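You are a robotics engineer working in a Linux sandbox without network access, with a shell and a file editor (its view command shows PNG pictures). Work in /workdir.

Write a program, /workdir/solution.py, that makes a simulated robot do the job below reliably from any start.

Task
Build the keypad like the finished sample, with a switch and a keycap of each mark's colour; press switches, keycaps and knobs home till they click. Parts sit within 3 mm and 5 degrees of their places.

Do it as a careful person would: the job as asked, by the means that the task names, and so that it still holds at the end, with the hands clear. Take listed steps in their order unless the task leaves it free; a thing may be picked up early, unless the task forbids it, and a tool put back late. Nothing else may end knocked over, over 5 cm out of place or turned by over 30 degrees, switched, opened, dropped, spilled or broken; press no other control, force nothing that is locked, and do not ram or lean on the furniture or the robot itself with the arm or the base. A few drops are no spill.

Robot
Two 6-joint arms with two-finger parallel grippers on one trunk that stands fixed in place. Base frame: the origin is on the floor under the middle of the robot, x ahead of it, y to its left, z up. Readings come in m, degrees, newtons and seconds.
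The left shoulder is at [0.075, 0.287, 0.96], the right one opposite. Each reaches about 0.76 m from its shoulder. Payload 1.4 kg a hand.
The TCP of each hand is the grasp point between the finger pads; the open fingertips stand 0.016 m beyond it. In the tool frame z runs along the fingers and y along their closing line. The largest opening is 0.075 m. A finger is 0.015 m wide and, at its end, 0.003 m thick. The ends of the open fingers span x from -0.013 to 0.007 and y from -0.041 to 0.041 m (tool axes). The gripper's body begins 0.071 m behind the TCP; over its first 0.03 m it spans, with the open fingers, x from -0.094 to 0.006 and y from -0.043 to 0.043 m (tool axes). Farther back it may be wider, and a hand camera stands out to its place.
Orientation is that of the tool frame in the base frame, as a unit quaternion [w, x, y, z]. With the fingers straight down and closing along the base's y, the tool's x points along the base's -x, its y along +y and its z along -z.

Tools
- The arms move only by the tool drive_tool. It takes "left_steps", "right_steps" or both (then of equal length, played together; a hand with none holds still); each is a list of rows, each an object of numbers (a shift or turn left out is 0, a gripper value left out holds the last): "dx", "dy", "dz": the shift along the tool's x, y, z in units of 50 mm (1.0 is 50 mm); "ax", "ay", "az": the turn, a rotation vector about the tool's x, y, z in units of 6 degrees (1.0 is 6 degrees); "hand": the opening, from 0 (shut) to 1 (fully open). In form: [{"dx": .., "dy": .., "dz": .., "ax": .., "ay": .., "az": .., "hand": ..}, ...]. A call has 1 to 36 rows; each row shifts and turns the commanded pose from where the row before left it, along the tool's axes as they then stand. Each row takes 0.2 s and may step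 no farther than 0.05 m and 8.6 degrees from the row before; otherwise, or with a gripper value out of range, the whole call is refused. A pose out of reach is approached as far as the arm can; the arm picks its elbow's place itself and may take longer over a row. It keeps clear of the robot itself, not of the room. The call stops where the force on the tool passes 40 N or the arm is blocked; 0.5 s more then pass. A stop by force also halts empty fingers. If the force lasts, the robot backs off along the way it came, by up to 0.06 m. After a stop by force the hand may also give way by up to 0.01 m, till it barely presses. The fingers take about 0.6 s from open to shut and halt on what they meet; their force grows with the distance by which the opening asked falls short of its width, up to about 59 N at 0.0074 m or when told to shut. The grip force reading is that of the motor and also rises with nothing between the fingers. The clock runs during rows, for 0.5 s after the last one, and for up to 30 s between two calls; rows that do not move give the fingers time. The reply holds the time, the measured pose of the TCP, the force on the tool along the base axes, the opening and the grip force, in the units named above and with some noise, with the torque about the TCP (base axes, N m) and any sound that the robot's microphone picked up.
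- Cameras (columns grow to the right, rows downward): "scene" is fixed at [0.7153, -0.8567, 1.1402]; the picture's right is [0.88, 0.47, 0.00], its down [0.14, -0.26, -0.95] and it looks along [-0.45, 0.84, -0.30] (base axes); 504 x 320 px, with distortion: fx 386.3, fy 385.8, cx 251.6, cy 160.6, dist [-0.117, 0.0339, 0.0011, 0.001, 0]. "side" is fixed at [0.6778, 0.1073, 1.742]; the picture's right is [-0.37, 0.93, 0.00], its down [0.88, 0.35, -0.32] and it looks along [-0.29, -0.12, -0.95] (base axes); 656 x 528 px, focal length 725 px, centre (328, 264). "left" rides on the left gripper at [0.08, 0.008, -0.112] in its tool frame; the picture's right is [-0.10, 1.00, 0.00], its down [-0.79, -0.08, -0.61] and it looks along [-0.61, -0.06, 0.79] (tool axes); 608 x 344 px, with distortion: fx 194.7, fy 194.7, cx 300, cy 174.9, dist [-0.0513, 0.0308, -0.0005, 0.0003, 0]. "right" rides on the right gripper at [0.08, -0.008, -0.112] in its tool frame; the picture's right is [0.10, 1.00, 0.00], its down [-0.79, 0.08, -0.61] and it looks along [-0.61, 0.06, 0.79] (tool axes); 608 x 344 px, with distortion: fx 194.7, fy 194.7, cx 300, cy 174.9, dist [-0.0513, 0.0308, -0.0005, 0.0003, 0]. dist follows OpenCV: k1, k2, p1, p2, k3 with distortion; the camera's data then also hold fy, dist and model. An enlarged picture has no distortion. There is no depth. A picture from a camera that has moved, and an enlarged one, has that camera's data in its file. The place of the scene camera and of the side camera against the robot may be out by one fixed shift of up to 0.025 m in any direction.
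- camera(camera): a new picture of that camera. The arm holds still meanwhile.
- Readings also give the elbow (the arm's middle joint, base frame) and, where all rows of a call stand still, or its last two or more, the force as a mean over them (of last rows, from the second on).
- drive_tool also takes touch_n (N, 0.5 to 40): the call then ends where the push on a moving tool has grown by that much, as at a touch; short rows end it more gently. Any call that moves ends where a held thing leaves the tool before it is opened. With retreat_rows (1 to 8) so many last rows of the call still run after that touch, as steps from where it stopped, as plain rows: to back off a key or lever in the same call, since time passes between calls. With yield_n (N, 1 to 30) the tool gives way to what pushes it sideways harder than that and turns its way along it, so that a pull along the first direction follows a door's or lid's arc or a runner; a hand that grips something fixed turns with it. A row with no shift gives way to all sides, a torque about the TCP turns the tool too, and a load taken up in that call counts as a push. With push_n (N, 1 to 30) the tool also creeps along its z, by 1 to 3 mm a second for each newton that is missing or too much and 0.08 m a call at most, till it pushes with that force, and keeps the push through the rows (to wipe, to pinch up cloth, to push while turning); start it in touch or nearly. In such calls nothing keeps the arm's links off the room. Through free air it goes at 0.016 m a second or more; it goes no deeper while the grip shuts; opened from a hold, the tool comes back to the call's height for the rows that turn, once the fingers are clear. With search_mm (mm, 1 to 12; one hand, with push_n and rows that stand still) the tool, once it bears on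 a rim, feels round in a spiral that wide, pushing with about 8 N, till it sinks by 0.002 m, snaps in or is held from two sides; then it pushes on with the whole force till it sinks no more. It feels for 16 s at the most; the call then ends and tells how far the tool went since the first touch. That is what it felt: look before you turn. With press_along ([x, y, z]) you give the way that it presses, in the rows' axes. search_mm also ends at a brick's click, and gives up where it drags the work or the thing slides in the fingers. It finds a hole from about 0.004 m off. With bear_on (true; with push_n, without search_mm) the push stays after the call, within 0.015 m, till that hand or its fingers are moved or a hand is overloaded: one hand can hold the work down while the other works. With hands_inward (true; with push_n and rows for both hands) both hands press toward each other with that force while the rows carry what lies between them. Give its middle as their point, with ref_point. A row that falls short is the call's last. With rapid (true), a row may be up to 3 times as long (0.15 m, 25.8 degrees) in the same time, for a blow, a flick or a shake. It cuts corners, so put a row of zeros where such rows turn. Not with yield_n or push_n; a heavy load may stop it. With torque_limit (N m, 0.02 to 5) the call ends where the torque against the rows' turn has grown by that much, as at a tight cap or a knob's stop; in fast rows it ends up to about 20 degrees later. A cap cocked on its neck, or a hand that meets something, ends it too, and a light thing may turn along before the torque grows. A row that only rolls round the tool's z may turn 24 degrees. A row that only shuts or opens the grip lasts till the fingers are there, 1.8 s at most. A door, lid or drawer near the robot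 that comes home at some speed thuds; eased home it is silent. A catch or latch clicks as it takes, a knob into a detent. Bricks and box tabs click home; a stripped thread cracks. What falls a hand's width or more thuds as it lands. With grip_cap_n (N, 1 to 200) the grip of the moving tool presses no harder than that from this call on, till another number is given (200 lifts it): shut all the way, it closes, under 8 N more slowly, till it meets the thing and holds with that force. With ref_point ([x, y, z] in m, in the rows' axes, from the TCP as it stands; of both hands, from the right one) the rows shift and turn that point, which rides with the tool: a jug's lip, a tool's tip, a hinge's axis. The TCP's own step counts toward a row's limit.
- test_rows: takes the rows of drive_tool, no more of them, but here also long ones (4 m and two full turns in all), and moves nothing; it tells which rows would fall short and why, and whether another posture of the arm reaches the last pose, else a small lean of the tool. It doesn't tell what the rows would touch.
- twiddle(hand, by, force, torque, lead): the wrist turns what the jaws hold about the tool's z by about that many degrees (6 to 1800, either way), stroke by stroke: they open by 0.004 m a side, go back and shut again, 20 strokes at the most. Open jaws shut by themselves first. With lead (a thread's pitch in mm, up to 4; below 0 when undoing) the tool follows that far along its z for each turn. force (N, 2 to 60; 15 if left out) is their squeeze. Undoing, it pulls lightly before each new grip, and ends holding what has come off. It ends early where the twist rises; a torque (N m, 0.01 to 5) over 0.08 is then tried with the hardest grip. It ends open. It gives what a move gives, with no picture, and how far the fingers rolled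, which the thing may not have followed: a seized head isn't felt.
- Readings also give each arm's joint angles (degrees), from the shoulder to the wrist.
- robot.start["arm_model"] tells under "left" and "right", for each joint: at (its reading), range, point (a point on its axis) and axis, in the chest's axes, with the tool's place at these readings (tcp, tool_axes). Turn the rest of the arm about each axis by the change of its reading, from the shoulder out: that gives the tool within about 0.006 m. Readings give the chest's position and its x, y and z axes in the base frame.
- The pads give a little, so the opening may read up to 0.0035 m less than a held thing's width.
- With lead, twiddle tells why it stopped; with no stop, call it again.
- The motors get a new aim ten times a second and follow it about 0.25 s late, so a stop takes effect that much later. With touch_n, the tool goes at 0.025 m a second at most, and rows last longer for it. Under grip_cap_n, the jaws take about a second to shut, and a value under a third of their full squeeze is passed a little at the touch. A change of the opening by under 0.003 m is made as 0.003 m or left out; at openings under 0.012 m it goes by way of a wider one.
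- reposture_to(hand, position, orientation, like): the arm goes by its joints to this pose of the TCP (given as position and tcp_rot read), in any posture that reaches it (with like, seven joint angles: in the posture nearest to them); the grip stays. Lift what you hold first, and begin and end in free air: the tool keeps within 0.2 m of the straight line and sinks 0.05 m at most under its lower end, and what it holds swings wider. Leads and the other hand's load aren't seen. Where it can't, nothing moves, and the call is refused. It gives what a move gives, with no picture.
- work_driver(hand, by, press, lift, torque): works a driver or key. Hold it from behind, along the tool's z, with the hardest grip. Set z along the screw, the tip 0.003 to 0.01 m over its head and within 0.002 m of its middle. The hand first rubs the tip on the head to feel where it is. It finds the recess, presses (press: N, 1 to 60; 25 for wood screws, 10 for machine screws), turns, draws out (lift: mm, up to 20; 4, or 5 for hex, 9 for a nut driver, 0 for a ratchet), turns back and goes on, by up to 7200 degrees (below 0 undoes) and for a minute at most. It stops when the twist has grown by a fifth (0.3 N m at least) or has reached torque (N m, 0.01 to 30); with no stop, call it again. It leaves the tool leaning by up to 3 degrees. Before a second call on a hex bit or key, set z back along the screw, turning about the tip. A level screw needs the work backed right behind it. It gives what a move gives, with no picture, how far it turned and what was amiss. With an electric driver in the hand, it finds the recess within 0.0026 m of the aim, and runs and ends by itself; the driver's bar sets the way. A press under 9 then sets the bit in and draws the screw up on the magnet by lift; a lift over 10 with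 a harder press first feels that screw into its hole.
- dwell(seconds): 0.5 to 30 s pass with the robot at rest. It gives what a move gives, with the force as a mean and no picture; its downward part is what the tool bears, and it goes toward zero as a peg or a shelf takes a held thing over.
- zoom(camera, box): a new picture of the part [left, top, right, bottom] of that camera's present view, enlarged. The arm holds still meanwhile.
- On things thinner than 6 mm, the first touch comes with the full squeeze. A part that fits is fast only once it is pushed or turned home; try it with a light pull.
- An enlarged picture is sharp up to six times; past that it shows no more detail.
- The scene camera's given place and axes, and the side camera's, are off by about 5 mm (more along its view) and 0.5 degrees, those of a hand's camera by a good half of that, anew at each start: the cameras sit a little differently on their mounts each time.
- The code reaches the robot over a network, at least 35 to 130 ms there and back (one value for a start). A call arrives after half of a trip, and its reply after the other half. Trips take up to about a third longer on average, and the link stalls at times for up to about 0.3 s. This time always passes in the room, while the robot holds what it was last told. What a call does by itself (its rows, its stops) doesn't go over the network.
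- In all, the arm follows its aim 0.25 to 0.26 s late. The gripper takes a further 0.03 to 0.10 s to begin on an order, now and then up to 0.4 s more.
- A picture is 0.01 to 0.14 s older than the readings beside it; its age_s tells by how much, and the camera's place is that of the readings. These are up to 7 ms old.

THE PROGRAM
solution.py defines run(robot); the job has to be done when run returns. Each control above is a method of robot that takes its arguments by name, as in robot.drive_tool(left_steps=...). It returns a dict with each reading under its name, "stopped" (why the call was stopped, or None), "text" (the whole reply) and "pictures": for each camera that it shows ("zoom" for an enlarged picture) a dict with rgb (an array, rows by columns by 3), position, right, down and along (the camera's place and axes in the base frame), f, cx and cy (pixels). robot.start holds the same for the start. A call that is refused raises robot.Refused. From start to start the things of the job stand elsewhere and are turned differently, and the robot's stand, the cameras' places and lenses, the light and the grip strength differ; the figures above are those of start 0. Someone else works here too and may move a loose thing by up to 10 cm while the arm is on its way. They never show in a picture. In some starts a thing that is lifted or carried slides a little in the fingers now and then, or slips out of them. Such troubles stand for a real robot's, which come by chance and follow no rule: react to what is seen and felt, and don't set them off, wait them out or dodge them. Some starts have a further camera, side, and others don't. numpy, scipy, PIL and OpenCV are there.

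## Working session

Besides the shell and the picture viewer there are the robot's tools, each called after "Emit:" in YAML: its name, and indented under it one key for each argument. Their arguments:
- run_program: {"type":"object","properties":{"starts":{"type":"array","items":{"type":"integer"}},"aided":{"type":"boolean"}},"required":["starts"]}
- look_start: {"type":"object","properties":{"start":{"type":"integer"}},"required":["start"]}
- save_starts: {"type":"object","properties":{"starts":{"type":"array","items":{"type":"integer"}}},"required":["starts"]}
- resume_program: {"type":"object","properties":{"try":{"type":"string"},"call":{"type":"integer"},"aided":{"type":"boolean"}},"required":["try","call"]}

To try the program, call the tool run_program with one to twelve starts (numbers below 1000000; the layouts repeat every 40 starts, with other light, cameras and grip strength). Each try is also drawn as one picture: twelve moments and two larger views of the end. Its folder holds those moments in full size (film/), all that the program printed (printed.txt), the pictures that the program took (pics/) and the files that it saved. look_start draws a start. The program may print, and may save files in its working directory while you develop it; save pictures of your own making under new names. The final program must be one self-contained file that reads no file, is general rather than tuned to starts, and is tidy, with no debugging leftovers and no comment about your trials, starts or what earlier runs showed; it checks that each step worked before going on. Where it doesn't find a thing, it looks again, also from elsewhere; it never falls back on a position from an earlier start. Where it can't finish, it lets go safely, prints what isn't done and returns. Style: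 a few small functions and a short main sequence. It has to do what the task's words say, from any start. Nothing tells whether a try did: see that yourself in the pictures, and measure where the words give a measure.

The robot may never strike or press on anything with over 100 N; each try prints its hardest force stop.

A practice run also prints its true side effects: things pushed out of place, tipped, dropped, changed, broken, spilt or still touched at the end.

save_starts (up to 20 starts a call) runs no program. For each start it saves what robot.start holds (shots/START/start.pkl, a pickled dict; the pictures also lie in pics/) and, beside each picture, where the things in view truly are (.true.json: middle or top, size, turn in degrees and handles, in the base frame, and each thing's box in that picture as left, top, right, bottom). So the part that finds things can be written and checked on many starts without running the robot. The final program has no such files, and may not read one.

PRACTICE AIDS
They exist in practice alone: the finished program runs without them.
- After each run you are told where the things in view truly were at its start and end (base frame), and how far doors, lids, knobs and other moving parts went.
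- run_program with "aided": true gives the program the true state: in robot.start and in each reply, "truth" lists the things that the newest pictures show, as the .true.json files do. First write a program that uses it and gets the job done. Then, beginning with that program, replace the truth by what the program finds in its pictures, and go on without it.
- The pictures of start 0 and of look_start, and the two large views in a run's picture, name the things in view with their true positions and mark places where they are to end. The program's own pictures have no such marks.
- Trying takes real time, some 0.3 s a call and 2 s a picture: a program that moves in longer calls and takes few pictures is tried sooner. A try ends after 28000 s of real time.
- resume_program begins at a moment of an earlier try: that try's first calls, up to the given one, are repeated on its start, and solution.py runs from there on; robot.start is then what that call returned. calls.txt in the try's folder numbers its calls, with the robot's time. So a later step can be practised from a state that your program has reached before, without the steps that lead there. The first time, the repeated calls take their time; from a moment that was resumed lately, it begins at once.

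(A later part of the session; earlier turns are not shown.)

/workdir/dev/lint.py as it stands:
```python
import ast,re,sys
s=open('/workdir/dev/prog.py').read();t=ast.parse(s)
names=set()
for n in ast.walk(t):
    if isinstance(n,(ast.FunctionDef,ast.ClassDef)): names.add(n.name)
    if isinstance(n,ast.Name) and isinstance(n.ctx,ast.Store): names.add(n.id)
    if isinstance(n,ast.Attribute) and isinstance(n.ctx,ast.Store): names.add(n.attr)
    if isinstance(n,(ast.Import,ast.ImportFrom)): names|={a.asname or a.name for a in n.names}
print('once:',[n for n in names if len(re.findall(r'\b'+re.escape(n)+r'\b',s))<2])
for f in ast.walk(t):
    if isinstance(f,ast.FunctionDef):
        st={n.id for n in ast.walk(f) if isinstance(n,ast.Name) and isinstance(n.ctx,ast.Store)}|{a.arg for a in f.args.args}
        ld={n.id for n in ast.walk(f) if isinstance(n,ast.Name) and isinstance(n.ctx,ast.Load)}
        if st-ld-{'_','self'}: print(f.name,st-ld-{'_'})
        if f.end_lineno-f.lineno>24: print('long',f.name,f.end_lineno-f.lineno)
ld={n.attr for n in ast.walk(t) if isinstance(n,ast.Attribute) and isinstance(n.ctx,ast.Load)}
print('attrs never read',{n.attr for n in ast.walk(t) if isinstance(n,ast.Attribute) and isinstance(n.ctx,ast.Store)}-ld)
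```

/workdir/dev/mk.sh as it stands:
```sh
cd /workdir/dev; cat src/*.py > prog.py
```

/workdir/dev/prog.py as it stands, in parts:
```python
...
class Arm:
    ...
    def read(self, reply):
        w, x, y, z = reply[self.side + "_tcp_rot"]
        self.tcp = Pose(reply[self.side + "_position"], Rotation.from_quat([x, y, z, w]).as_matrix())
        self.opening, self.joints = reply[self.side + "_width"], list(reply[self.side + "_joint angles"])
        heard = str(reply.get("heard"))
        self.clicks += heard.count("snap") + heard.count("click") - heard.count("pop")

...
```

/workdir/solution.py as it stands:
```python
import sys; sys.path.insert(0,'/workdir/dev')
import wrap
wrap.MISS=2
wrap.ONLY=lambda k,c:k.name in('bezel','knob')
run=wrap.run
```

```bash
cd /workdir; ls runs | tail -12; for d in runs/060_*; do echo == $d; grep -n -E "FORCED|knob v|STOP|not where|Setback|tilts" $d/log.txt | head -40; done
```

```text
058_start480007
058_start480011
058_start480025
058_start480031
058_start480033
058_start480036
059_start12023
059_start12036
060_start12016
060_start12027
060_start12030
060_start12036
== runs/060_start12016
49:  plan w20 brass knob right cost 3.0  tilt 0 from <[ 406.7 -119.8  750.7] [ 0.1 -0.9 -0. ]> q0.73 to <[390.  60. 750.] [  0.   0. -30.]> STOP-OVER
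58:  FORCED MISS [ 1.2 -3.4  0. ]
64:   knob v026 q0.70 [0.7] <[ 0.9 -1.1 -0.5] [ 0.6  0.2 -0.2]>
77:  FORCED MISS [-2.4 -0.2  0. ]
83:   knob v037 q0.79 [0.79] <[-1.9 -0.3 10. ] [ 0.6 -0.4  0.5]>
85:   knob v038 q0.77 [0.77] <[-1.6 -0.1 10. ] [ 0.7 -0.7  0.6]>
87:   knob v039 q0.22 [0.22, 0.31, 0.34, 0.25, 0.43, 0.27, 0.59, 0.27, 0.73, 0.28] <[-2.3  0.3  3.1] [ 0.7 -0.8  0.7]>
88:!! brass knob: it tilts on its post
91:  plan w20 brass knob right cost 5.6 TOPPLED6 tilt 32 from <[538.4 -16.6 741.8] [ -0.2   2.6 -53.4]> q0.47 to <[370.   40.  756.1] [  0. -52.   0.]> STOP-OVER
94:!! brass knob: it is not where it was seen
103:  FORCED MISS [2.5 0.9 0. ]
109:   knob v052 q0.87 [0.87] <[ 3.4 -0.3 10.5] [ 0.2 -0.2  0.6]>
111:   knob v053 q0.85 [0.85] <[ 3.5 -0.5 10.3] [ 0.4 -0.2  0.6]>
116:  plan w20 brass knob right cost 3.9  tilt 24 from <[533.4 -23.6 753.1] [-0.8  0.4 15. ]> q0.70 to <[370.  40. 750.] [  0.   0. -30.]> STOP-OVER
130:   knob v064 q0.83 [0.83] <[-0.6 -0.2 -1.2] [0.1 0.7 0. ]>
147:END {'calls': 153, 'relay': 3, 'setbacks': {'brass knob: it tilts on its post': 1, 'brass knob: it is not where it was seen': 1, 'brass knob: it has turned in the fingers': 1, 'Not done: green switch': 1, 'Not done: red switch': 1, 'Not done: blue switch': 1, 'Not done: yellow switch': 1, 'Not done: purple switch': 1, 'Not done: orange switch': 1, 'Not done: green keycap': 1, 'Not done: red keycap': 1, 'Not done: blue keycap': 1, 'Not done: yellow keycap': 1, 'Not done: purple keycap': 1, 'Not done: orange keycap': 1}}
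== runs/060_start12027
35:  STOP stopped in row 5 (left hand): the held thing left the tool; the commanded pose is now the measured one
46:!! white bezel: the case is not where it was seen
56:!! white bezel: the case is not where it was seen
82:  FORCED MISS [ 1.2 -3.4  0. ]
88:   knob v030 q0.73 [0.73] <[ 1.6 -2.8 10.5] [ 0.4 -0.3  0.2]>
90:   knob v031 q0.74 [0.74] <[ 0.8 -1.5  9.8] [0.8 0.1 0.4]>
92:   knob v032 q0.69 [0.69] <[ 1.4 -0.7 10.3] [0.4 0.  0.4]>
93:  STOP stopped in row 9 (left hand): the arm was blocked; the commanded pose is now the measured one
95:   knob v033 q0.64 [0.64] <[ 3.  -0.6 10.4] [ 0.8 -0.7  0.4]>
104:  FORCED MISS [-2.4 -0.2  0. ]
120:  FORCED MISS [2.5 0.9 0. ]
126:   knob v051 q0.75 [0.75] <[-0.1 -0.4 -0.8] [-0.1  0.8  0.3]>
143:END {'calls': 134, 'stops': 2, 'setbacks': {'white bezel: it slipped out of the fingers': 1, 'white bezel: the case is not where it was seen': 2, 'brass knob: it has missed its post': 1, 'Not done: green switch': 1, 'Not done: red switch': 1, 'Not done: blue switch': 1, 'Not done: yellow switch': 1, 'Not done: purple switch': 1, 'Not done: orange switch': 1, 'Not done: green keycap': 1, 'Not done: red keycap': 1, 'Not done: blue keycap': 1, 'Not done: yellow keycap': 1, 'Not done: purple keycap': 1, 'Not done: orange keycap': 1}}
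== runs/060_start12030
54:  FORCED MISS [ 1.2 -3.4  0. ]
60:   knob v022 q0.68 [0.68] <[ 2.  -2.9  6.4] [0.9 0.8 0.3]>
62:   knob v023 q0.72 [0.72] <[ 2.1 -2.6  6.2] [1.1 0.7 0.3]>
65:   knob v024 q0.78 [0.15, 0.88, 0.72, 0.88, 0.66, 0.83, 0.69, 0.54, 0.24, 0.42] <[ 2.5 -1.9  5. ] [1.3 2.9 0.3]>
67:   knob v025 q0.85 [0.85] <[ 2.7 -1.6  4.8] [1.5 3.  0.3]>
76:  FORCED MISS [-2.4 -0.2  0. ]
82:   knob v034 q0.72 [0.72] <[-3.   0.   8.5] [ 0.8 -0.4 -0.4]>
85:   knob v035 q0.69 [0.32, 0.56, 0.88, 0.34, 0.88, 0.35, 0.69, 0.42, 0.59, 0.46] <[-1.9 -0.2  6.2] [ 1.  -9.4 -0.3]>
86:!! brass knob: it tilts on its post
97:   knob v042 q0.75 [0.75] <[0.8 0.  4.6] [ 0.5 -0.1 -0.1]>
99:   knob v043 q0.70 [0.7] <[0.8 0.  4.2] [ 0.4 -1.2 -0. ]>
101:   knob v044 q0.25 [0.25, 0.35, 0.42, 0.33, 0.48, 0.32, 0.5, 0.32, 0.55, 0.31] <[-2.4  0.2 -4.1] [ 0.6  0.7 -0. ]>
102:!! brass knob: it tilts on its post
105:  plan w20 brass knob left cost 1.6 TOPPLED6 tilt 32 from <[436.8  53.3 752.7] [  -2.3   -0.4 -164.4]> q0.62 to <[290.  90. 757.] [ 49.8 -49.8  79.7]> STOP-OVER
119:   knob v055 q0.78 [0.78] <[-1.3 -0.2  7.7] [ 0.1  0.  -0.3]>
122:   knob v056 q0.73 [0.53, 0.84, 0.83, 0.85, 0.75, 0.51, 0.75, 0.42, 0.55, 0.41] <[-0.3 -0.4  5.2] [-0.4 -3.6 -0.2]>
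154:  FORCED MISS [2.5 0.9 0. ]
160:   knob v080 q0.65 [0.65] <[0.8 0.2 0.5] [ 0.7 -1.9  0.1]>
162:   knob v081 q0.58 [0.58] <[ 1.2  0.3 -0.4] [ 0.9 -1.4  0.1]>
179:END {'calls': 174, 'setbacks': {'brass knob: it has missed its post': 1, 'brass knob: it tilts on its post': 2, 'brass knob: it has turned in the fingers': 1, 'Not done: green switch': 1, 'Not done: red switch': 1, 'Not done: blue switch': 1, 'Not done: yellow switch': 1, 'Not done: purple switch': 1, 'Not done: orange switch': 1, 'Not done: green keycap': 1, 'Not done: red keycap': 1, 'Not done: blue keycap': 1, 'Not done: yellow keycap': 1, 'Not done: purple keycap': 1, 'Not done: orange keycap': 1}, 'relay': 1}
== runs/060_start12036
57:  FORCED MISS [ 1.2 -3.4  0. ]
63:   knob v028 q0.84 [0.84] <[ 1.8 -3.   8.5] [-0.2  2.4 -0.1]>
65:   knob v029 q0.85 [0.85] <[ 1.2 -3.2  8.6] [-0.2  0.5 -0.2]>
67:   knob v030 q0.82 [0.82] <[ 1.1 -3.1  8. ] [ 0.   2.4 -0.1]>
68:  STOP stopped in row 11 (right hand): the arm was blocked; the commanded pose is now the measured one
70:   knob v031 q0.83 [0.83] <[-1.  -0.7 10.1] [0.3 1.9 0.2]>
80:  FORCED MISS [-2.4 -0.2  0. ]
86:   knob v041 q0.79 [0.79] <[-4.5 -0.5  9.2] [0.5 0.8 0.4]>
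88:   knob v042 q0.78 [0.78] <[-4.4 -0.2  9.6] [0.6 0.7 0.4]>
91:   knob v043 q0.65 [0.5, 0.77, 0.77, 0.78, 0.79, 0.48, 0.68, 0.47, 0.16, 0.32] <[-2.7 -0.2  8.2] [ 0.6 -2.   0.5]>
92:  STOP stopped in row 9 (right hand): the force on the tool passed its limit at 40 N (the readings are from after the stop); the commanded pose is now the measured one
94:   knob v044 q0.12 [0.12, 0.41, 0.6, 0.4, 0.59, 0.41, 0.54, 0.36, 0.56, 0.35] <[-7.5 -0.4 -0.3] [ 1.2 -1.7  1.1]>
95:!! brass knob: it tilts on its post
106:   knob v051 q0.73 [0.73] <[ 1.  -0.3  0.4] [-0.5  0.1  0.2]>
119:  FORCED MISS [2.5 0.9 0. ]
125:   knob v062 q0.76 [0.76] <[ 0.7 -0.3 -0.4] [-0.3  0.4 -0.1]>
142:END {'calls': 136, 'stops': 2, 'setbacks': {'brass knob: it has missed its post': 1, 'brass knob: it tilts on its post': 1, 'Not done: green switch': 1, 'Not done: red switch': 1, 'Not done: blue switch': 1, 'Not done: yellow switch': 1, 'Not done: purple switch': 1, 'Not done: orange switch': 1, 'Not done: green keycap': 1, 'Not done: red keycap': 1, 'Not done: blue keycap': 1, 'Not done: yellow keycap': 1, 'Not done: purple keycap': 1, 'Not done: orange keycap': 1}}
```

```bash
cd /workdir; diff dev/prog_055.py dev/prog.py
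```

```text
1529c1529
<     """Measures how the part lies in the fingers, in which it may have slid or turned."""
---
>     """Measures how the part lies in the fingers, in which it may have slid or turned. Returns how sure that is."""
1547a1548
>     return quality
1616a1618,1629
> def press_knob(bench, arm, target, before):
>     """Presses a knob home step by step. If it only rests on the tip of its post, it tilts in the fingers."""
>     for newtons in FORCES:
>         press_until_click(arm, before, [newtons])
>         if arm.clicks > before:
>             return
>         quality = see_held(arm, arm.look(bench.case @ target @ (0, 0, KNOB.rim), 4))
>         if len(arm.balked) < 3 and (quality < 0.5 or (bench.case.inv @ arm.hand @ arm.held).lean > 7 * DEG):
>             raise Setback("it tilts on its post")
>     see_case(bench, arm, target.p)
> 
> 
1622,1627c1635,1641
<     press_until_click(arm, before, {SWITCH: (9, 14), BEZEL: (4,)}.get(kind, FORCES))
<     if kind in (BEZEL, KNOB) and arm.clicks == before and len(arm.balked) < 3:
<         if kind is KNOB:
<             see_case(bench, arm, target.p)
<         if off_seat(bench, arm, target)[2] > kind.rim / 2:
<             raise Setback("it has missed its post")
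---
>     if kind is KNOB:
>         press_knob(bench, arm, target, before)
>     else:
>         press_until_click(arm, before, {SWITCH: (9, 14), BEZEL: (4,)}.get(kind, FORCES))
>     high = kind in (BEZEL, KNOB) and off_seat(bench, arm, target)[2] > kind.rim / 2
>     if high and arm.clicks == before and len(arm.balked) < 3:
>         raise Setback("it has missed its post")
```

```bash
cd /workdir; sh dev/mk.sh; (cd dev; python3 lint.py); cp dev/prog.py dev/prog_061.py; cp -r dev/src dev/src_061; cp dev/prog.py solution.py; python3 -c "import ast;ast.parse(open('solution.py').read())"; wc solution.py; grep -n -E "open\(|pickle|import " solution.py
```

```text
once: ['__matmul__', 'run']
long insert 32
scan_slabs {'hues'}
attrs never read set()
 1785 11106 84884 solution.py
6:import copy
7:from contextlib import contextmanager, suppress
8:from dataclasses import dataclass, replace
9:from functools import cached_property
10:from itertools import product
12:import cv2
13:import numpy as np
14:from scipy.optimize import linear_sum_assignment
15:from scipy.spatial import ConvexHull
16:from scipy.spatial.transform import Rotation
```

Emit:
run_program:
  starts: [13023,13036,13002,13005,13009,13013,13014,13017,13020,13028,13035,13039]

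```text
start 13023: the program ran to its end; ended at 1331 s after 726 calls; force stops 0; side effects: none; picture: runs/061_start13023/film.png
truly, at the start (base frame, m): keypad case middle [0.534, 0.088, 0.768], turned 90.0 degrees; keypad bezel middle [0.455, 0.07, 0.754], turned -90.0 degrees; green key switch middle [0.467, 0.245, 0.758], turned 162.0 degrees; green keycap middle [0.653, 0.147, 0.755], turned -14.0 degrees; red key switch middle [0.416, 0.296, 0.758], turned -120.0 degrees; red keycap middle [0.625, -0.085, 0.755], turned -39.0 degrees; blue key switch middle [0.412, 0.198, 0.758], turned -150.0 degrees; blue keycap middle [0.463, -0.064, 0.755], turned -176.0 degrees; yellow key switch middle [0.488, 0.33, 0.758], turned 60.0 degrees; yellow keycap middle [0.396, -0.034, 0.755], turned 85.0 degrees; purple key switch middle [0.4, 0.024, 0.758], turned 67.0 degrees; purple keycap middle [0.621, -0.195, 0.755], turned -15.0 degrees; orange key switch middle [0.445, 0.336, 0.758], turned -5.0 degrees; orange keycap middle [0.552, -0.153, 0.755], turned 11.0 degrees; brass knob middle [0.508, -0.085, 0.758], turned 134.0 degrees; brass knob middle [0.42, -0.096, 0.758], turned 153.0 degrees
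truly, at the end (base frame, m): keypad case middle [0.45, 0.284, 0.768], turned 75.0 degrees; keypad bezel middle [0.45, 0.284, 0.77], turned 75.0 degrees; green key switch middle [0.437, 0.238, 0.769], turned 75.0 degrees; green keycap middle [0.437, 0.238, 0.777], turned 165.0 degrees; red key switch middle [0.442, 0.256, 0.769], turned 165.0 degrees; red keycap middle [0.442, 0.256, 0.777], turned -16.0 degrees; blue key switch middle [0.447, 0.275, 0.769], turned 164.0 degrees; blue keycap middle [0.447, 0.275, 0.777], turned -105.0 degrees; yellow key switch middle [0.452, 0.293, 0.769], turned -15.0 degrees; yellow keycap middle [0.452, 0.293, 0.777], turned 164.0 degrees; purple key switch middle [0.457, 0.311, 0.769], turned 166.0 degrees; purple keycap middle [0.457, 0.311, 0.777], turned -16.0 degrees; orange key switch middle [0.462, 0.33, 0.769], turned -16.0 degrees; orange keycap middle [0.462, 0.33, 0.777], turned 165.0 degrees; brass knob middle [0.47, 0.357, 0.782], turned 180.0 degrees; brass knob middle [0.429, 0.211, 0.782], turned -90.0 degrees

start 13036: the program ran to its end; ended at 1169 s after 603 calls; force stops 0; side effects: none; picture: runs/061_start13036/film.png
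truly, at the start (base frame, m): keypad case middle [0.468, 0.051, 0.768], turned 84.0 degrees; keypad bezel middle [0.313, 0.051, 0.754], turned -90.0 degrees; green key switch middle [0.41, 0.017, 0.758], turned -5.0 degrees; green keycap middle [0.331, -0.177, 0.755], turned -120.0 degrees; red key switch middle [0.479, 0.229, 0.758], turned 10.0 degrees; red keycap middle [0.268, -0.173, 0.755], turned -83.0 degrees; blue key switch middle [0.24, 0.141, 0.758], turned -117.0 degrees; blue keycap middle [0.255, 0.069, 0.755], turned 18.0 degrees; yellow key switch middle [0.399, 0.083, 0.758], turned 125.0 degrees; yellow keycap middle [0.339, -0.088, 0.755], turned 21.0 degrees; purple key switch middle [0.386, 0.16, 0.758], turned 44.0 degrees; purple keycap middle [0.255, -0.217, 0.755], turned -92.0 degrees; orange key switch middle [0.327, 0.278, 0.758], turned 80.0 degrees; orange keycap middle [0.422, -0.133, 0.755], turned 180.0 degrees; brass knob middle [0.363, 0.007, 0.758], turned 0.0 degrees; brass knob middle [0.395, -0.079, 0.758], turned -66.0 degrees
truly, at the end (base frame, m): keypad case middle [0.47, 0.052, 0.768], turned 84.0 degrees; keypad bezel middle [0.47, 0.051, 0.77], turned -96.0 degrees; green key switch middle [0.465, 0.005, 0.769], turned -96.0 degrees; green keycap middle [0.465, 0.005, 0.777], turned -97.0 degrees; red key switch middle [0.467, 0.024, 0.769], turned -96.0 degrees; red keycap middle [0.467, 0.024, 0.777], turned 174.0 degrees; blue key switch middle [0.469, 0.043, 0.769], turned 85.0 degrees; blue keycap middle [0.469, 0.043, 0.777], turned -6.0 degrees; yellow key switch middle [0.471, 0.061, 0.769], turned 84.0 degrees; yellow keycap middle [0.471, 0.061, 0.777], turned 84.0 degrees; purple key switch middle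 [0.473, 0.08, 0.769], turned -96.0 degrees; purple keycap middle [0.473, 0.08, 0.777], turned -96.0 degrees; orange key switch middle [0.475, 0.099, 0.769], turned -7.0 degrees; orange keycap middle [0.475, 0.099, 0.777], turned -5.0 degrees; brass knob middle [0.462, -0.024, 0.782], turned -69.0 degrees; brass knob middle [0.478, 0.128, 0.782], turned -75.0 degrees
red keycap: it is not where it was seen
brass knob: it slipped out of the fingers
brass knob: the hand does not get round it

start 13002: the program ran to its end; ended at 1198 s after 646 calls; force stops 0; side effects: none; picture: runs/061_start13002/film.png
truly, at the start (base frame, m): keypad case middle [0.551, 0.13, 0.768], turned 153.0 degrees; keypad bezel middle [0.402, 0.077, 0.754], turned -86.0 degrees; green key switch middle [0.43, 0.208, 0.758], turned -72.0 degrees; green keycap middle [0.438, -0.129, 0.755], turned 178.0 degrees; red key switch middle [0.373, 0.2, 0.758], turned -161.0 degrees; red keycap middle [0.514, -0.211, 0.755], turned -157.0 degrees; blue key switch middle [0.415, -0.046, 0.758], turned -145.0 degrees; blue keycap middle [0.468, 0.039, 0.755], turned 124.0 degrees; yellow key switch middle [0.5, -0.035, 0.758], turned -138.0 degrees; yellow keycap middle [0.353, -0.073, 0.755], turned -104.0 degrees; purple key switch middle [0.549, -0.009, 0.758], turned 5.0 degrees; purple keycap middle [0.479, -0.087, 0.755], turned 18.0 degrees; orange key switch middle [0.422, 0.35, 0.758], turned 0.0 degrees; orange keycap middle [0.526, 0.036, 0.755], turned -107.0 degrees; brass knob middle [0.578, 0.03, 0.758], turned -103.0 degrees; brass knob middle [0.598, -0.156, 0.758], turned -167.0 degrees
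truly, at the end (base frame, m): keypad case middle [0.424, 0.234, 0.768], turned 123.0 degrees; keypad bezel middle [0.424, 0.234, 0.77], turned -57.0 degrees; green key switch middle [0.45, 0.194, 0.769], turned 123.0 degrees; green keycap middle [0.45, 0.194, 0.777], turned 122.0 degrees; red key switch middle [0.44, 0.21, 0.769], turned 123.0 degrees; red keycap middle [0.44, 0.21, 0.777], turned -147.0 degrees; blue key switch middle [0.43, 0.226, 0.769], turned 124.0 degrees; blue keycap middle [0.43, 0.226, 0.777], turned 123.0 degrees; yellow key switch middle [0.419, 0.242, 0.769], turned -146.0 degrees; yellow keycap middle [0.419, 0.242, 0.777], turned -147.0 degrees; purple key switch middle [0.409, 0.258, 0.769], turned 33.0 degrees; purple keycap middle [0.409, 0.258, 0.777], turned -147.0 degrees; orange key switch middle [0.399, 0.274, 0.769], turned -57.0 degrees; orange keycap middle [0.399, 0.274, 0.777], turned -147.0 degrees; brass knob middle [0.466, 0.17, 0.782], turned -172.0 degrees; brass knob middle [0.383, 0.298, 0.782], turned 49.0 degrees
case: the place is empty after all
green keycap: it is not where it was seen

start 13005: the program ran to its end; ended at 1100 s after 608 calls; force stops 0; side effects: none; picture: runs/061_start13005/film.png
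truly, at the start (base frame, m): keypad case middle [0.54, -0.128, 0.768], turned -93.0 degrees; keypad bezel middle [0.4, -0.094, 0.754], turned -132.0 degrees; green key switch middle [0.426, 0.161, 0.758], turned 166.0 degrees; green keycap middle [0.374, -0.191, 0.755], turned 48.0 degrees; red key switch middle [0.385, 0.096, 0.758], turned 67.0 degrees; red keycap middle [0.419, -0.199, 0.755], turned -60.0 degrees; blue key switch middle [0.418, 0.216, 0.758], turned -88.0 degrees; blue keycap middle [0.412, 0.035, 0.755], turned -151.0 degrees; yellow key switch middle [0.42, 0.116, 0.758], turned 8.0 degrees; yellow keycap middle [0.337, -0.231, 0.755], turned -44.0 degrees; purple key switch middle [0.443, 0.076, 0.758], turned 22.0 degrees; purple keycap middle [0.563, 0.031, 0.755], turned 78.0 degrees; orange key switch middle [0.383, 0.239, 0.758], turned 122.0 degrees; orange keycap middle [0.458, -0.144, 0.755], turned -129.0 degrees; brass knob middle [0.471, -0.234, 0.758], turned -162.0 degrees; brass knob middle [0.445, -0.31, 0.758], turned 150.0 degrees
truly, at the end (base frame, m): keypad case middle [0.513, -0.198, 0.768], turned -78.0 degrees; keypad bezel middle [0.513, -0.198, 0.77], turned 102.0 degrees; green key switch middle [0.503, -0.151, 0.769], turned 102.0 degrees; green keycap middle [0.503, -0.151, 0.777], turned 12.0 degrees; red key switch middle [0.508, -0.17, 0.769], turned -168.0 degrees; red keycap middle [0.508, -0.17, 0.777], turned -78.0 degrees; blue key switch middle [0.511, -0.189, 0.769], turned -169.0 degrees; blue keycap middle [0.511, -0.189, 0.777], turned -168.0 degrees; yellow key switch middle [0.515, -0.207, 0.769], turned -78.0 degrees; yellow keycap middle [0.515, -0.207, 0.777], turned -78.0 degrees;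 purple key switch middle [0.519, -0.226, 0.769], turned -78.0 degrees; purple keycap middle [0.519, -0.226, 0.777], turned -78.0 degrees; orange key switch middle [0.523, -0.244, 0.769], turned 12.0 degrees; orange keycap middle [0.523, -0.244, 0.777], turned 102.0 degrees; brass knob middle [0.498, -0.123, 0.782], turned -152.0 degrees; brass knob middle [0.529, -0.272, 0.782], turned 145.0 degrees

start 13009: the program ran to its end; ended at 966 s after 547 calls; force stops 0; side effects: none; picture: runs/061_start13009/film.png
truly, at the start (base frame, m): keypad case middle [0.508, 0.051, 0.768], turned -105.0 degrees; keypad bezel middle [0.362, 0.089, 0.754], turned -87.0 degrees; green key switch middle [0.415, 0.145, 0.758], turned 94.0 degrees; green keycap middle [0.572, -0.13, 0.755], turned -20.0 degrees; red key switch middle [0.329, 0.385, 0.758], turned -152.0 degrees; red keycap middle [0.422, 0.008, 0.755], turned 120.0 degrees; blue key switch middle [0.357, 0.505, 0.758], turned 174.0 degrees; blue keycap middle [0.404, 0.26, 0.755], turned -92.0 degrees; yellow key switch middle [0.297, -0.036, 0.758], turned -150.0 degrees; yellow keycap middle [0.333, 0.276, 0.755], turned 35.0 degrees; purple key switch middle [0.369, 0.335, 0.758], turned -16.0 degrees; purple keycap middle [0.317, 0.228, 0.755], turned 150.0 degrees; orange key switch middle [0.428, 0.089, 0.758], turned -133.0 degrees; orange keycap middle [0.416, -0.081, 0.755], turned -163.0 degrees; brass knob middle [0.3, 0.183, 0.758], turned -36.0 degrees; brass knob middle [0.306, 0.052, 0.758], turned 159.0 degrees
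truly, at the end (base frame, m): keypad case middle [0.483, 0.159, 0.768], turned -90.0 degrees; keypad bezel middle [0.483, 0.159, 0.77], turned -90.0 degrees; green key switch middle [0.483, 0.206, 0.769], turned -1.0 degrees; green keycap middle [0.483, 0.206, 0.777], turned -90.0 degrees; red key switch middle [0.483, 0.187, 0.769], turned 90.0 degrees; red keycap middle [0.483, 0.187, 0.777], turned 90.0 degrees; blue key switch middle [0.483, 0.168, 0.769], turned 92.0 degrees; blue keycap middle [0.483, 0.168, 0.777], turned -90.0 degrees; yellow key switch middle [0.483, 0.149, 0.769], turned -180.0 degrees; yellow keycap middle [0.483, 0.149, 0.777], turned 0.0 degrees; purple key switch middle [0.483, 0.13, 0.769], turned -180.0 degrees; purple keycap middle [0.483, 0.13, 0.777], turned 180.0 degrees; orange key switch middle [0.483, 0.111, 0.769], turned 180.0 degrees; orange keycap middle [0.483, 0.111, 0.777], turned -180.0 degrees; brass knob middle [0.483, 0.083, 0.782], turned 99.0 degrees; brass knob middle [0.484, 0.235, 0.782], turned 160.0 degrees

start 13013: the program ran to its end; ended at 1124 s after 619 calls; force stops 0; side effects: none; picture: runs/061_start13013/film.png
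truly, at the start (base frame, m): keypad case middle [0.52, -0.03, 0.768], turned -90.0 degrees; keypad bezel middle [0.42, -0.052, 0.754], turned -110.0 degrees; green key switch middle [0.439, 0.151, 0.758], turned -2.0 degrees; green keycap middle [0.57, -0.226, 0.755], turned -131.0 degrees; red key switch middle [0.398, 0.123, 0.758], turned 70.0 degrees; red keycap middle [0.361, 0.133, 0.755], turned -81.0 degrees; blue key switch middle [0.429, 0.243, 0.758], turned -125.0 degrees; blue keycap middle [0.413, 0.081, 0.755], turned -10.0 degrees; yellow key switch middle [0.367, 0.172, 0.758], turned -119.0 degrees; yellow keycap middle [0.556, -0.183, 0.755], turned 9.0 degrees; purple key switch middle [0.417, 0.308, 0.758], turned -8.0 degrees; purple keycap middle [0.589, -0.297, 0.755], turned -171.0 degrees; orange key switch middle [0.347, 0.261, 0.758], turned -171.0 degrees; orange keycap middle [0.429, -0.187, 0.755], turned 175.0 degrees; brass knob middle [0.345, -0.177, 0.758], turned -11.0 degrees; brass knob middle [0.579, -0.038, 0.758], turned 128.0 degrees
truly, at the end (base frame, m): keypad case middle [0.48, -0.195, 0.768], turned -90.0 degrees; keypad bezel middle [0.48, -0.195, 0.77], turned -90.0 degrees; green key switch middle [0.48, -0.148, 0.769], turned -90.0 degrees; green keycap middle [0.48, -0.148, 0.777], turned 180.0 degrees; red key switch middle [0.48, -0.167, 0.769], turned 89.0 degrees; red keycap middle [0.48, -0.167, 0.777], turned 0.0 degrees; blue key switch middle [0.48, -0.186, 0.769], turned 89.0 degrees; blue keycap middle [0.48, -0.186, 0.777], turned -1.0 degrees; yellow key switch middle [0.48, -0.205, 0.769], turned 88.0 degrees; yellow keycap middle [0.48, -0.205, 0.777], turned 0.0 degrees; purple key switch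 middle [0.48, -0.224, 0.769], turned 180.0 degrees; purple keycap middle [0.48, -0.224, 0.777], turned -90.0 degrees; orange key switch middle [0.48, -0.243, 0.769], turned 0.0 degrees; orange keycap middle [0.48, -0.243, 0.777], turned 0.0 degrees; brass knob middle [0.48, -0.119, 0.782], turned -180.0 degrees; brass knob middle [0.48, -0.271, 0.782], turned 8.0 degrees

start 13014: the program ran to its end; ended at 1323 s after 697 calls; force stops 0; side effects: none; picture: runs/061_start13014/film.png
truly, at the start (base frame, m): keypad case middle [0.592, -0.068, 0.768], turned -170.0 degrees; keypad bezel middle [0.513, -0.146, 0.754], turned 0.0 degrees; green key switch middle [0.409, 0.077, 0.758], turned -101.0 degrees; green keycap middle [0.509, -0.307, 0.755], turned 78.0 degrees; red key switch middle [0.401, 0.22, 0.758], turned 116.0 degrees; red keycap middle [0.634, -0.331, 0.755], turned 154.0 degrees; blue key switch middle [0.413, 0.148, 0.758], turned 117.0 degrees; blue keycap middle [0.418, -0.031, 0.755], turned -161.0 degrees; yellow key switch middle [0.565, 0.014, 0.758], turned 167.0 degrees; yellow keycap middle [0.488, 0.037, 0.755], turned 19.0 degrees; purple key switch middle [0.475, 0.092, 0.758], turned 128.0 degrees; purple keycap middle [0.549, -0.305, 0.755], turned 94.0 degrees; orange key switch middle [0.503, -0.228, 0.758], turned 75.0 degrees; orange keycap middle [0.645, -0.149, 0.755], turned 113.0 degrees; brass knob middle [0.458, -0.077, 0.758], turned -144.0 degrees; brass knob middle [0.62, -0.219, 0.758], turned 78.0 degrees
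truly, at the end (base frame, m): keypad case middle [0.464, 0.106, 0.768], turned -93.0 degrees; keypad bezel middle [0.464, 0.107, 0.77], turned 87.0 degrees; green key switch middle [0.466, 0.154, 0.769], turned 176.0 degrees; green keycap middle [0.466, 0.154, 0.777], turned -3.0 degrees; red key switch middle [0.465, 0.135, 0.769], turned 88.0 degrees; red keycap middle [0.465, 0.135, 0.777], turned 87.0 degrees; blue key switch middle [0.464, 0.116, 0.769], turned 86.0 degrees; blue keycap middle [0.464, 0.116, 0.777], turned 88.0 degrees; yellow key switch middle [0.464, 0.097, 0.769], turned 87.0 degrees; yellow keycap middle [0.464, 0.097, 0.777], turned -93.0 degrees; purple key switch middle [0.463, 0.078, 0.769], turned -3.0 degrees; purple keycap middle [0.463, 0.078, 0.777], turned 87.0 degrees; orange key switch middle [0.462, 0.059, 0.769], turned 176.0 degrees; orange keycap middle [0.462, 0.059, 0.777], turned -93.0 degrees; brass knob middle [0.468, 0.182, 0.782], turned 126.0 degrees; brass knob middle [0.46, 0.031, 0.782], turned 61.0 degrees

start 13017: the program ran to its end; ended at 1156 s after 613 calls; force stops 0; side effects: none; picture: runs/061_start13017/film.png
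truly, at the start (base frame, m): keypad case middle [0.509, 0.145, 0.768], turned -94.0 degrees; keypad bezel middle [0.405, 0.12, 0.754], turned -90.0 degrees; green key switch middle [0.4, 0.45, 0.758], turned 102.0 degrees; green keycap middle [0.565, -0.067, 0.755], turned -136.0 degrees; red key switch middle [0.43, 0.246, 0.758], turned -135.0 degrees; red keycap middle [0.413, -0.054, 0.755], turned -17.0 degrees; blue key switch middle [0.574, 0.158, 0.758], turned -3.0 degrees; blue keycap middle [0.349, 0.057, 0.755], turned 99.0 degrees; yellow key switch middle [0.575, 0.085, 0.758], turned 167.0 degrees; yellow keycap middle [0.383, 0.284, 0.755], turned 71.0 degrees; purple key switch middle [0.571, 0.228, 0.758], turned -15.0 degrees; purple keycap middle [0.501, -0.114, 0.755], turned -64.0 degrees; orange key switch middle [0.426, 0.35, 0.758], turned 143.0 degrees; orange keycap middle [0.607, -0.018, 0.755], turned -84.0 degrees; brass knob middle [0.512, -0.024, 0.758], turned 108.0 degrees; brass knob middle [0.417, -0.104, 0.758], turned 36.0 degrees
truly, at the end (base frame, m): keypad case middle [0.509, 0.145, 0.768], turned -94.0 degrees; keypad bezel middle [0.508, 0.145, 0.77], turned -94.0 degrees; green key switch middle [0.512, 0.193, 0.769], turned -4.0 degrees; green keycap middle [0.512, 0.193, 0.777], turned 86.0 degrees; red key switch middle [0.511, 0.174, 0.769], turned 177.0 degrees; red keycap middle [0.511, 0.174, 0.777], turned -93.0 degrees; blue key switch middle [0.509, 0.155, 0.769], turned -94.0 degrees; blue keycap middle [0.509, 0.155, 0.777], turned -4.0 degrees; yellow key switch middle [0.508, 0.136, 0.769], turned 88.0 degrees; yellow keycap middle [0.508, 0.136, 0.777], turned 176.0 degrees; purple key switch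 middle [0.507, 0.117, 0.769], turned -94.0 degrees; purple keycap middle [0.507, 0.117, 0.777], turned -94.0 degrees; orange key switch middle [0.505, 0.098, 0.769], turned -94.0 degrees; orange keycap middle [0.505, 0.098, 0.777], turned 176.0 degrees; brass knob middle [0.504, 0.07, 0.782], turned -47.0 degrees; brass knob middle [0.514, 0.221, 0.782], turned -15.0 degrees

start 13020: the program ran to its end; ended at 1619 s after 863 calls; force stops 0; side effects: none; picture: runs/061_start13020/film.png
truly, at the start (base frame, m): keypad case middle [0.573, 0.05, 0.768], turned -88.0 degrees; keypad bezel middle [0.455, 0.02, 0.754], turned -90.0 degrees; green key switch middle [0.49, 0.253, 0.758], turned 66.0 degrees; green keycap middle [0.557, -0.176, 0.755], turned 177.0 degrees; red key switch middle [0.575, -0.094, 0.758], turned -135.0 degrees; red keycap middle [0.593, -0.214, 0.755], turned 139.0 degrees; blue key switch middle [0.631, 0.066, 0.758], turned 25.0 degrees; blue keycap middle [0.471, -0.113, 0.755], turned -170.0 degrees; yellow key switch middle [0.458, 0.187, 0.758], turned -79.0 degrees; yellow keycap middle [0.421, -0.115, 0.755], turned -90.0 degrees; purple key switch middle [0.484, 0.29, 0.758], turned 106.0 degrees; purple keycap middle [0.515, -0.165, 0.755], turned -44.0 degrees; orange key switch middle [0.44, 0.149, 0.758], turned 75.0 degrees; orange keycap middle [0.414, 0.06, 0.755], turned -60.0 degrees; brass knob middle [0.394, 0.004, 0.758], turned 131.0 degrees; brass knob middle [0.566, -0.258, 0.758], turned 155.0 degrees
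truly, at the end (base frame, m): keypad case middle [0.487, 0.248, 0.768], turned -90.0 degrees; keypad bezel middle [0.487, 0.248, 0.77], turned -90.0 degrees; green key switch middle [0.487, 0.296, 0.769], turned 1.0 degrees; green keycap middle [0.487, 0.296, 0.777], turned -180.0 degrees; red key switch middle [0.487, 0.277, 0.769], turned -179.0 degrees; red keycap middle [0.487, 0.277, 0.777], turned -180.0 degrees; blue key switch middle [0.487, 0.258, 0.769], turned -89.0 degrees; blue keycap middle [0.487, 0.258, 0.777], turned -180.0 degrees; yellow key switch middle [0.487, 0.239, 0.769], turned 89.0 degrees; yellow keycap middle [0.487, 0.239, 0.777], turned -90.0 degrees; purple key switch middle [0.487, 0.22, 0.769], turned 1.0 degrees; purple keycap middle [0.487, 0.22, 0.777], turned -179.0 degrees; orange key switch middle [0.487, 0.201, 0.769], turned -180.0 degrees; orange keycap middle [0.487, 0.201, 0.777], turned -180.0 degrees; brass knob middle [0.487, 0.324, 0.782], turned 131.0 degrees; brass knob middle [0.487, 0.172, 0.782], turned 36.0 degrees
red switch: it is not to be seen
orange keycap: it slipped out of the fingers

start 13028: the program ran to its end; ended at 1010 s after 559 calls; force stops 0; side effects: none; picture: runs/061_start13028/film.png
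truly, at the start (base frame, m): keypad case middle [0.522, -0.058, 0.768], turned -86.0 degrees; keypad bezel middle [0.355, 0.02, 0.754], turned -90.0 degrees; green key switch middle [0.328, 0.245, 0.758], turned -29.0 degrees; green keycap middle [0.46, 0.045, 0.755], turned 137.0 degrees; red key switch middle [0.371, 0.373, 0.758], turned 86.0 degrees; red keycap middle [0.36, -0.203, 0.755], turned -134.0 degrees; blue key switch middle [0.303, 0.083, 0.758], turned -56.0 degrees; blue keycap middle [0.385, -0.112, 0.755], turned -92.0 degrees; yellow key switch middle [0.356, 0.332, 0.758], turned -146.0 degrees; yellow keycap middle [0.301, 0.012, 0.755], turned 1.0 degrees; purple key switch middle [0.465, -0.107, 0.758], turned -99.0 degrees; purple keycap middle [0.535, -0.219, 0.755], turned -67.0 degrees; orange key switch middle [0.388, 0.234, 0.758], turned 27.0 degrees; orange keycap middle [0.331, -0.245, 0.755], turned -12.0 degrees; brass knob middle [0.425, -0.129, 0.758], turned -39.0 degrees; brass knob middle [0.423, -0.194, 0.758], turned -137.0 degrees
truly, at the end (base frame, m): keypad case middle [0.425, 0.016, 0.768], turned -83.0 degrees; keypad bezel middle [0.425, 0.016, 0.77], turned -83.0 degrees; green key switch middle [0.419, 0.063, 0.769], turned -83.0 degrees; green keycap middle [0.419, 0.063, 0.777], turned -83.0 degrees; red key switch middle [0.421, 0.044, 0.769], turned 7.0 degrees; red keycap middle [0.421, 0.044, 0.777], turned 8.0 degrees; blue key switch middle [0.424, 0.025, 0.769], turned -83.0 degrees; blue keycap middle [0.424, 0.025, 0.777], turned -83.0 degrees; yellow key switch middle [0.426, 0.006, 0.769], turned -172.0 degrees; yellow keycap middle [0.426, 0.006, 0.777], turned -83.0 degrees; purple key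 switch middle [0.429, -0.013, 0.769], turned 5.0 degrees; purple keycap middle [0.429, -0.013, 0.777], turned 97.0 degrees; orange key switch middle [0.431, -0.032, 0.769], turned -82.0 degrees; orange keycap middle [0.431, -0.032, 0.777], turned 7.0 degrees; brass knob middle [0.434, -0.06, 0.782], turned 86.0 degrees; brass knob middle [0.416, 0.091, 0.782], turned -85.0 degrees

start 13035: the program ran to its end; ended at 1050 s after 571 calls; force stops 0; side effects: none; picture: runs/061_start13035/film.png
truly, at the start (base frame, m): keypad case middle [0.509, -0.173, 0.768], turned -101.0 degrees; keypad bezel middle [0.355, -0.03, 0.754], turned -90.0 degrees; green key switch middle [0.427, 0.065, 0.758], turned 34.0 degrees; green keycap middle [0.432, -0.24, 0.755], turned 179.0 degrees; red key switch middle [0.296, -0.058, 0.758], turned -160.0 degrees; red keycap middle [0.303, -0.216, 0.755], turned 111.0 degrees; blue key switch middle [0.522, 0.025, 0.758], turned -147.0 degrees; blue keycap middle [0.405, -0.181, 0.755], turned 3.0 degrees; yellow key switch middle [0.301, 0.111, 0.758], turned -93.0 degrees; yellow keycap middle [0.346, 0.115, 0.755], turned -148.0 degrees; purple key switch middle [0.468, 0.01, 0.758], turned -43.0 degrees; purple keycap middle [0.342, -0.166, 0.755], turned 133.0 degrees; orange key switch middle [0.351, 0.268, 0.758], turned 80.0 degrees; orange keycap middle [0.519, 0.066, 0.755], turned 89.0 degrees; brass knob middle [0.421, -0.131, 0.758], turned 101.0 degrees; brass knob middle [0.511, -0.303, 0.758], turned -86.0 degrees
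truly, at the end (base frame, m): keypad case middle [0.508, -0.174, 0.768], turned -101.0 degrees; keypad bezel middle [0.509, -0.173, 0.77], turned -101.0 degrees; green key switch middle [0.518, -0.127, 0.769], turned -11.0 degrees; green keycap middle [0.518, -0.127, 0.777], turned -101.0 degrees; red key switch middle [0.514, -0.146, 0.769], turned -101.0 degrees; red keycap middle [0.514, -0.146, 0.777], turned 79.0 degrees; blue key switch middle [0.51, -0.164, 0.769], turned -101.0 degrees; blue keycap middle [0.51, -0.164, 0.777], turned -11.0 degrees; yellow key switch middle [0.507, -0.183, 0.769], turned -12.0 degrees; yellow keycap middle [0.507, -0.183, 0.777], turned 169.0 degrees; purple key switch middle [0.503, -0.202, 0.769], turned -101.0 degrees; purple keycap middle [0.503, -0.202, 0.777], turned 169.0 degrees; orange key switch middle [0.499, -0.22, 0.769], turned -11.0 degrees; orange keycap middle [0.499, -0.22, 0.777], turned 79.0 degrees; brass knob middle [0.523, -0.099, 0.782], turned -48.0 degrees; brass knob middle [0.494, -0.248, 0.782], turned -99.0 degrees

start 13039: the program ran to its end; ended at 1242 s after 678 calls; force stops 0; side effects: none; picture: runs/061_start13039/film.png
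truly, at the start (base frame, m): keypad case middle [0.561, 0.081, 0.768], turned -89.0 degrees; keypad bezel middle [0.472, 0.05, 0.754], turned -77.0 degrees; green key switch middle [0.613, 0.17, 0.758], turned -174.0 degrees; green keycap middle [0.43, 0.063, 0.755], turned 64.0 degrees; red key switch middle [0.406, 0.426, 0.758], turned -106.0 degrees; red keycap middle [0.384, 0.118, 0.755], turned -8.0 degrees; blue key switch middle [0.49, 0.195, 0.758], turned 10.0 degrees; blue keycap middle [0.391, -0.078, 0.755], turned -145.0 degrees; yellow key switch middle [0.437, 0.298, 0.758], turned 69.0 degrees; yellow keycap middle [0.627, 0.076, 0.755], turned 156.0 degrees; purple key switch middle [0.448, 0.398, 0.758], turned -9.0 degrees; purple keycap middle [0.542, -0.152, 0.755], turned -33.0 degrees; orange key switch middle [0.41, 0.172, 0.758], turned -70.0 degrees; orange keycap middle [0.502, -0.105, 0.755], turned 39.0 degrees; brass knob middle [0.629, -0.049, 0.758], turned -72.0 degrees; brass knob middle [0.49, -0.215, 0.758], turned 72.0 degrees
truly, at the end (base frame, m): keypad case middle [0.415, 0.254, 0.768], turned -91.0 degrees; keypad bezel middle [0.415, 0.254, 0.77], turned -91.0 degrees; green key switch middle [0.415, 0.302, 0.769], turned 89.0 degrees; green keycap middle [0.415, 0.302, 0.777], turned -1.0 degrees; red key switch middle [0.415, 0.282, 0.769], turned 179.0 degrees; red keycap middle [0.415, 0.282, 0.777], turned 0.0 degrees; blue key switch middle [0.415, 0.263, 0.769], turned -91.0 degrees; blue keycap middle [0.415, 0.263, 0.777], turned -91.0 degrees; yellow key switch middle [0.415, 0.244, 0.769], turned 0.0 degrees; yellow keycap middle [0.415, 0.244, 0.777], turned 89.0 degrees; purple key switch middle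 [0.414, 0.225, 0.769], turned -90.0 degrees; purple keycap middle [0.414, 0.225, 0.777], turned 179.0 degrees; orange key switch middle [0.414, 0.206, 0.769], turned 89.0 degrees; orange keycap middle [0.414, 0.206, 0.777], turned -91.0 degrees; brass knob middle [0.414, 0.178, 0.782], turned 138.0 degrees; brass knob middle [0.416, 0.33, 0.782], turned -17.0 degrees
```

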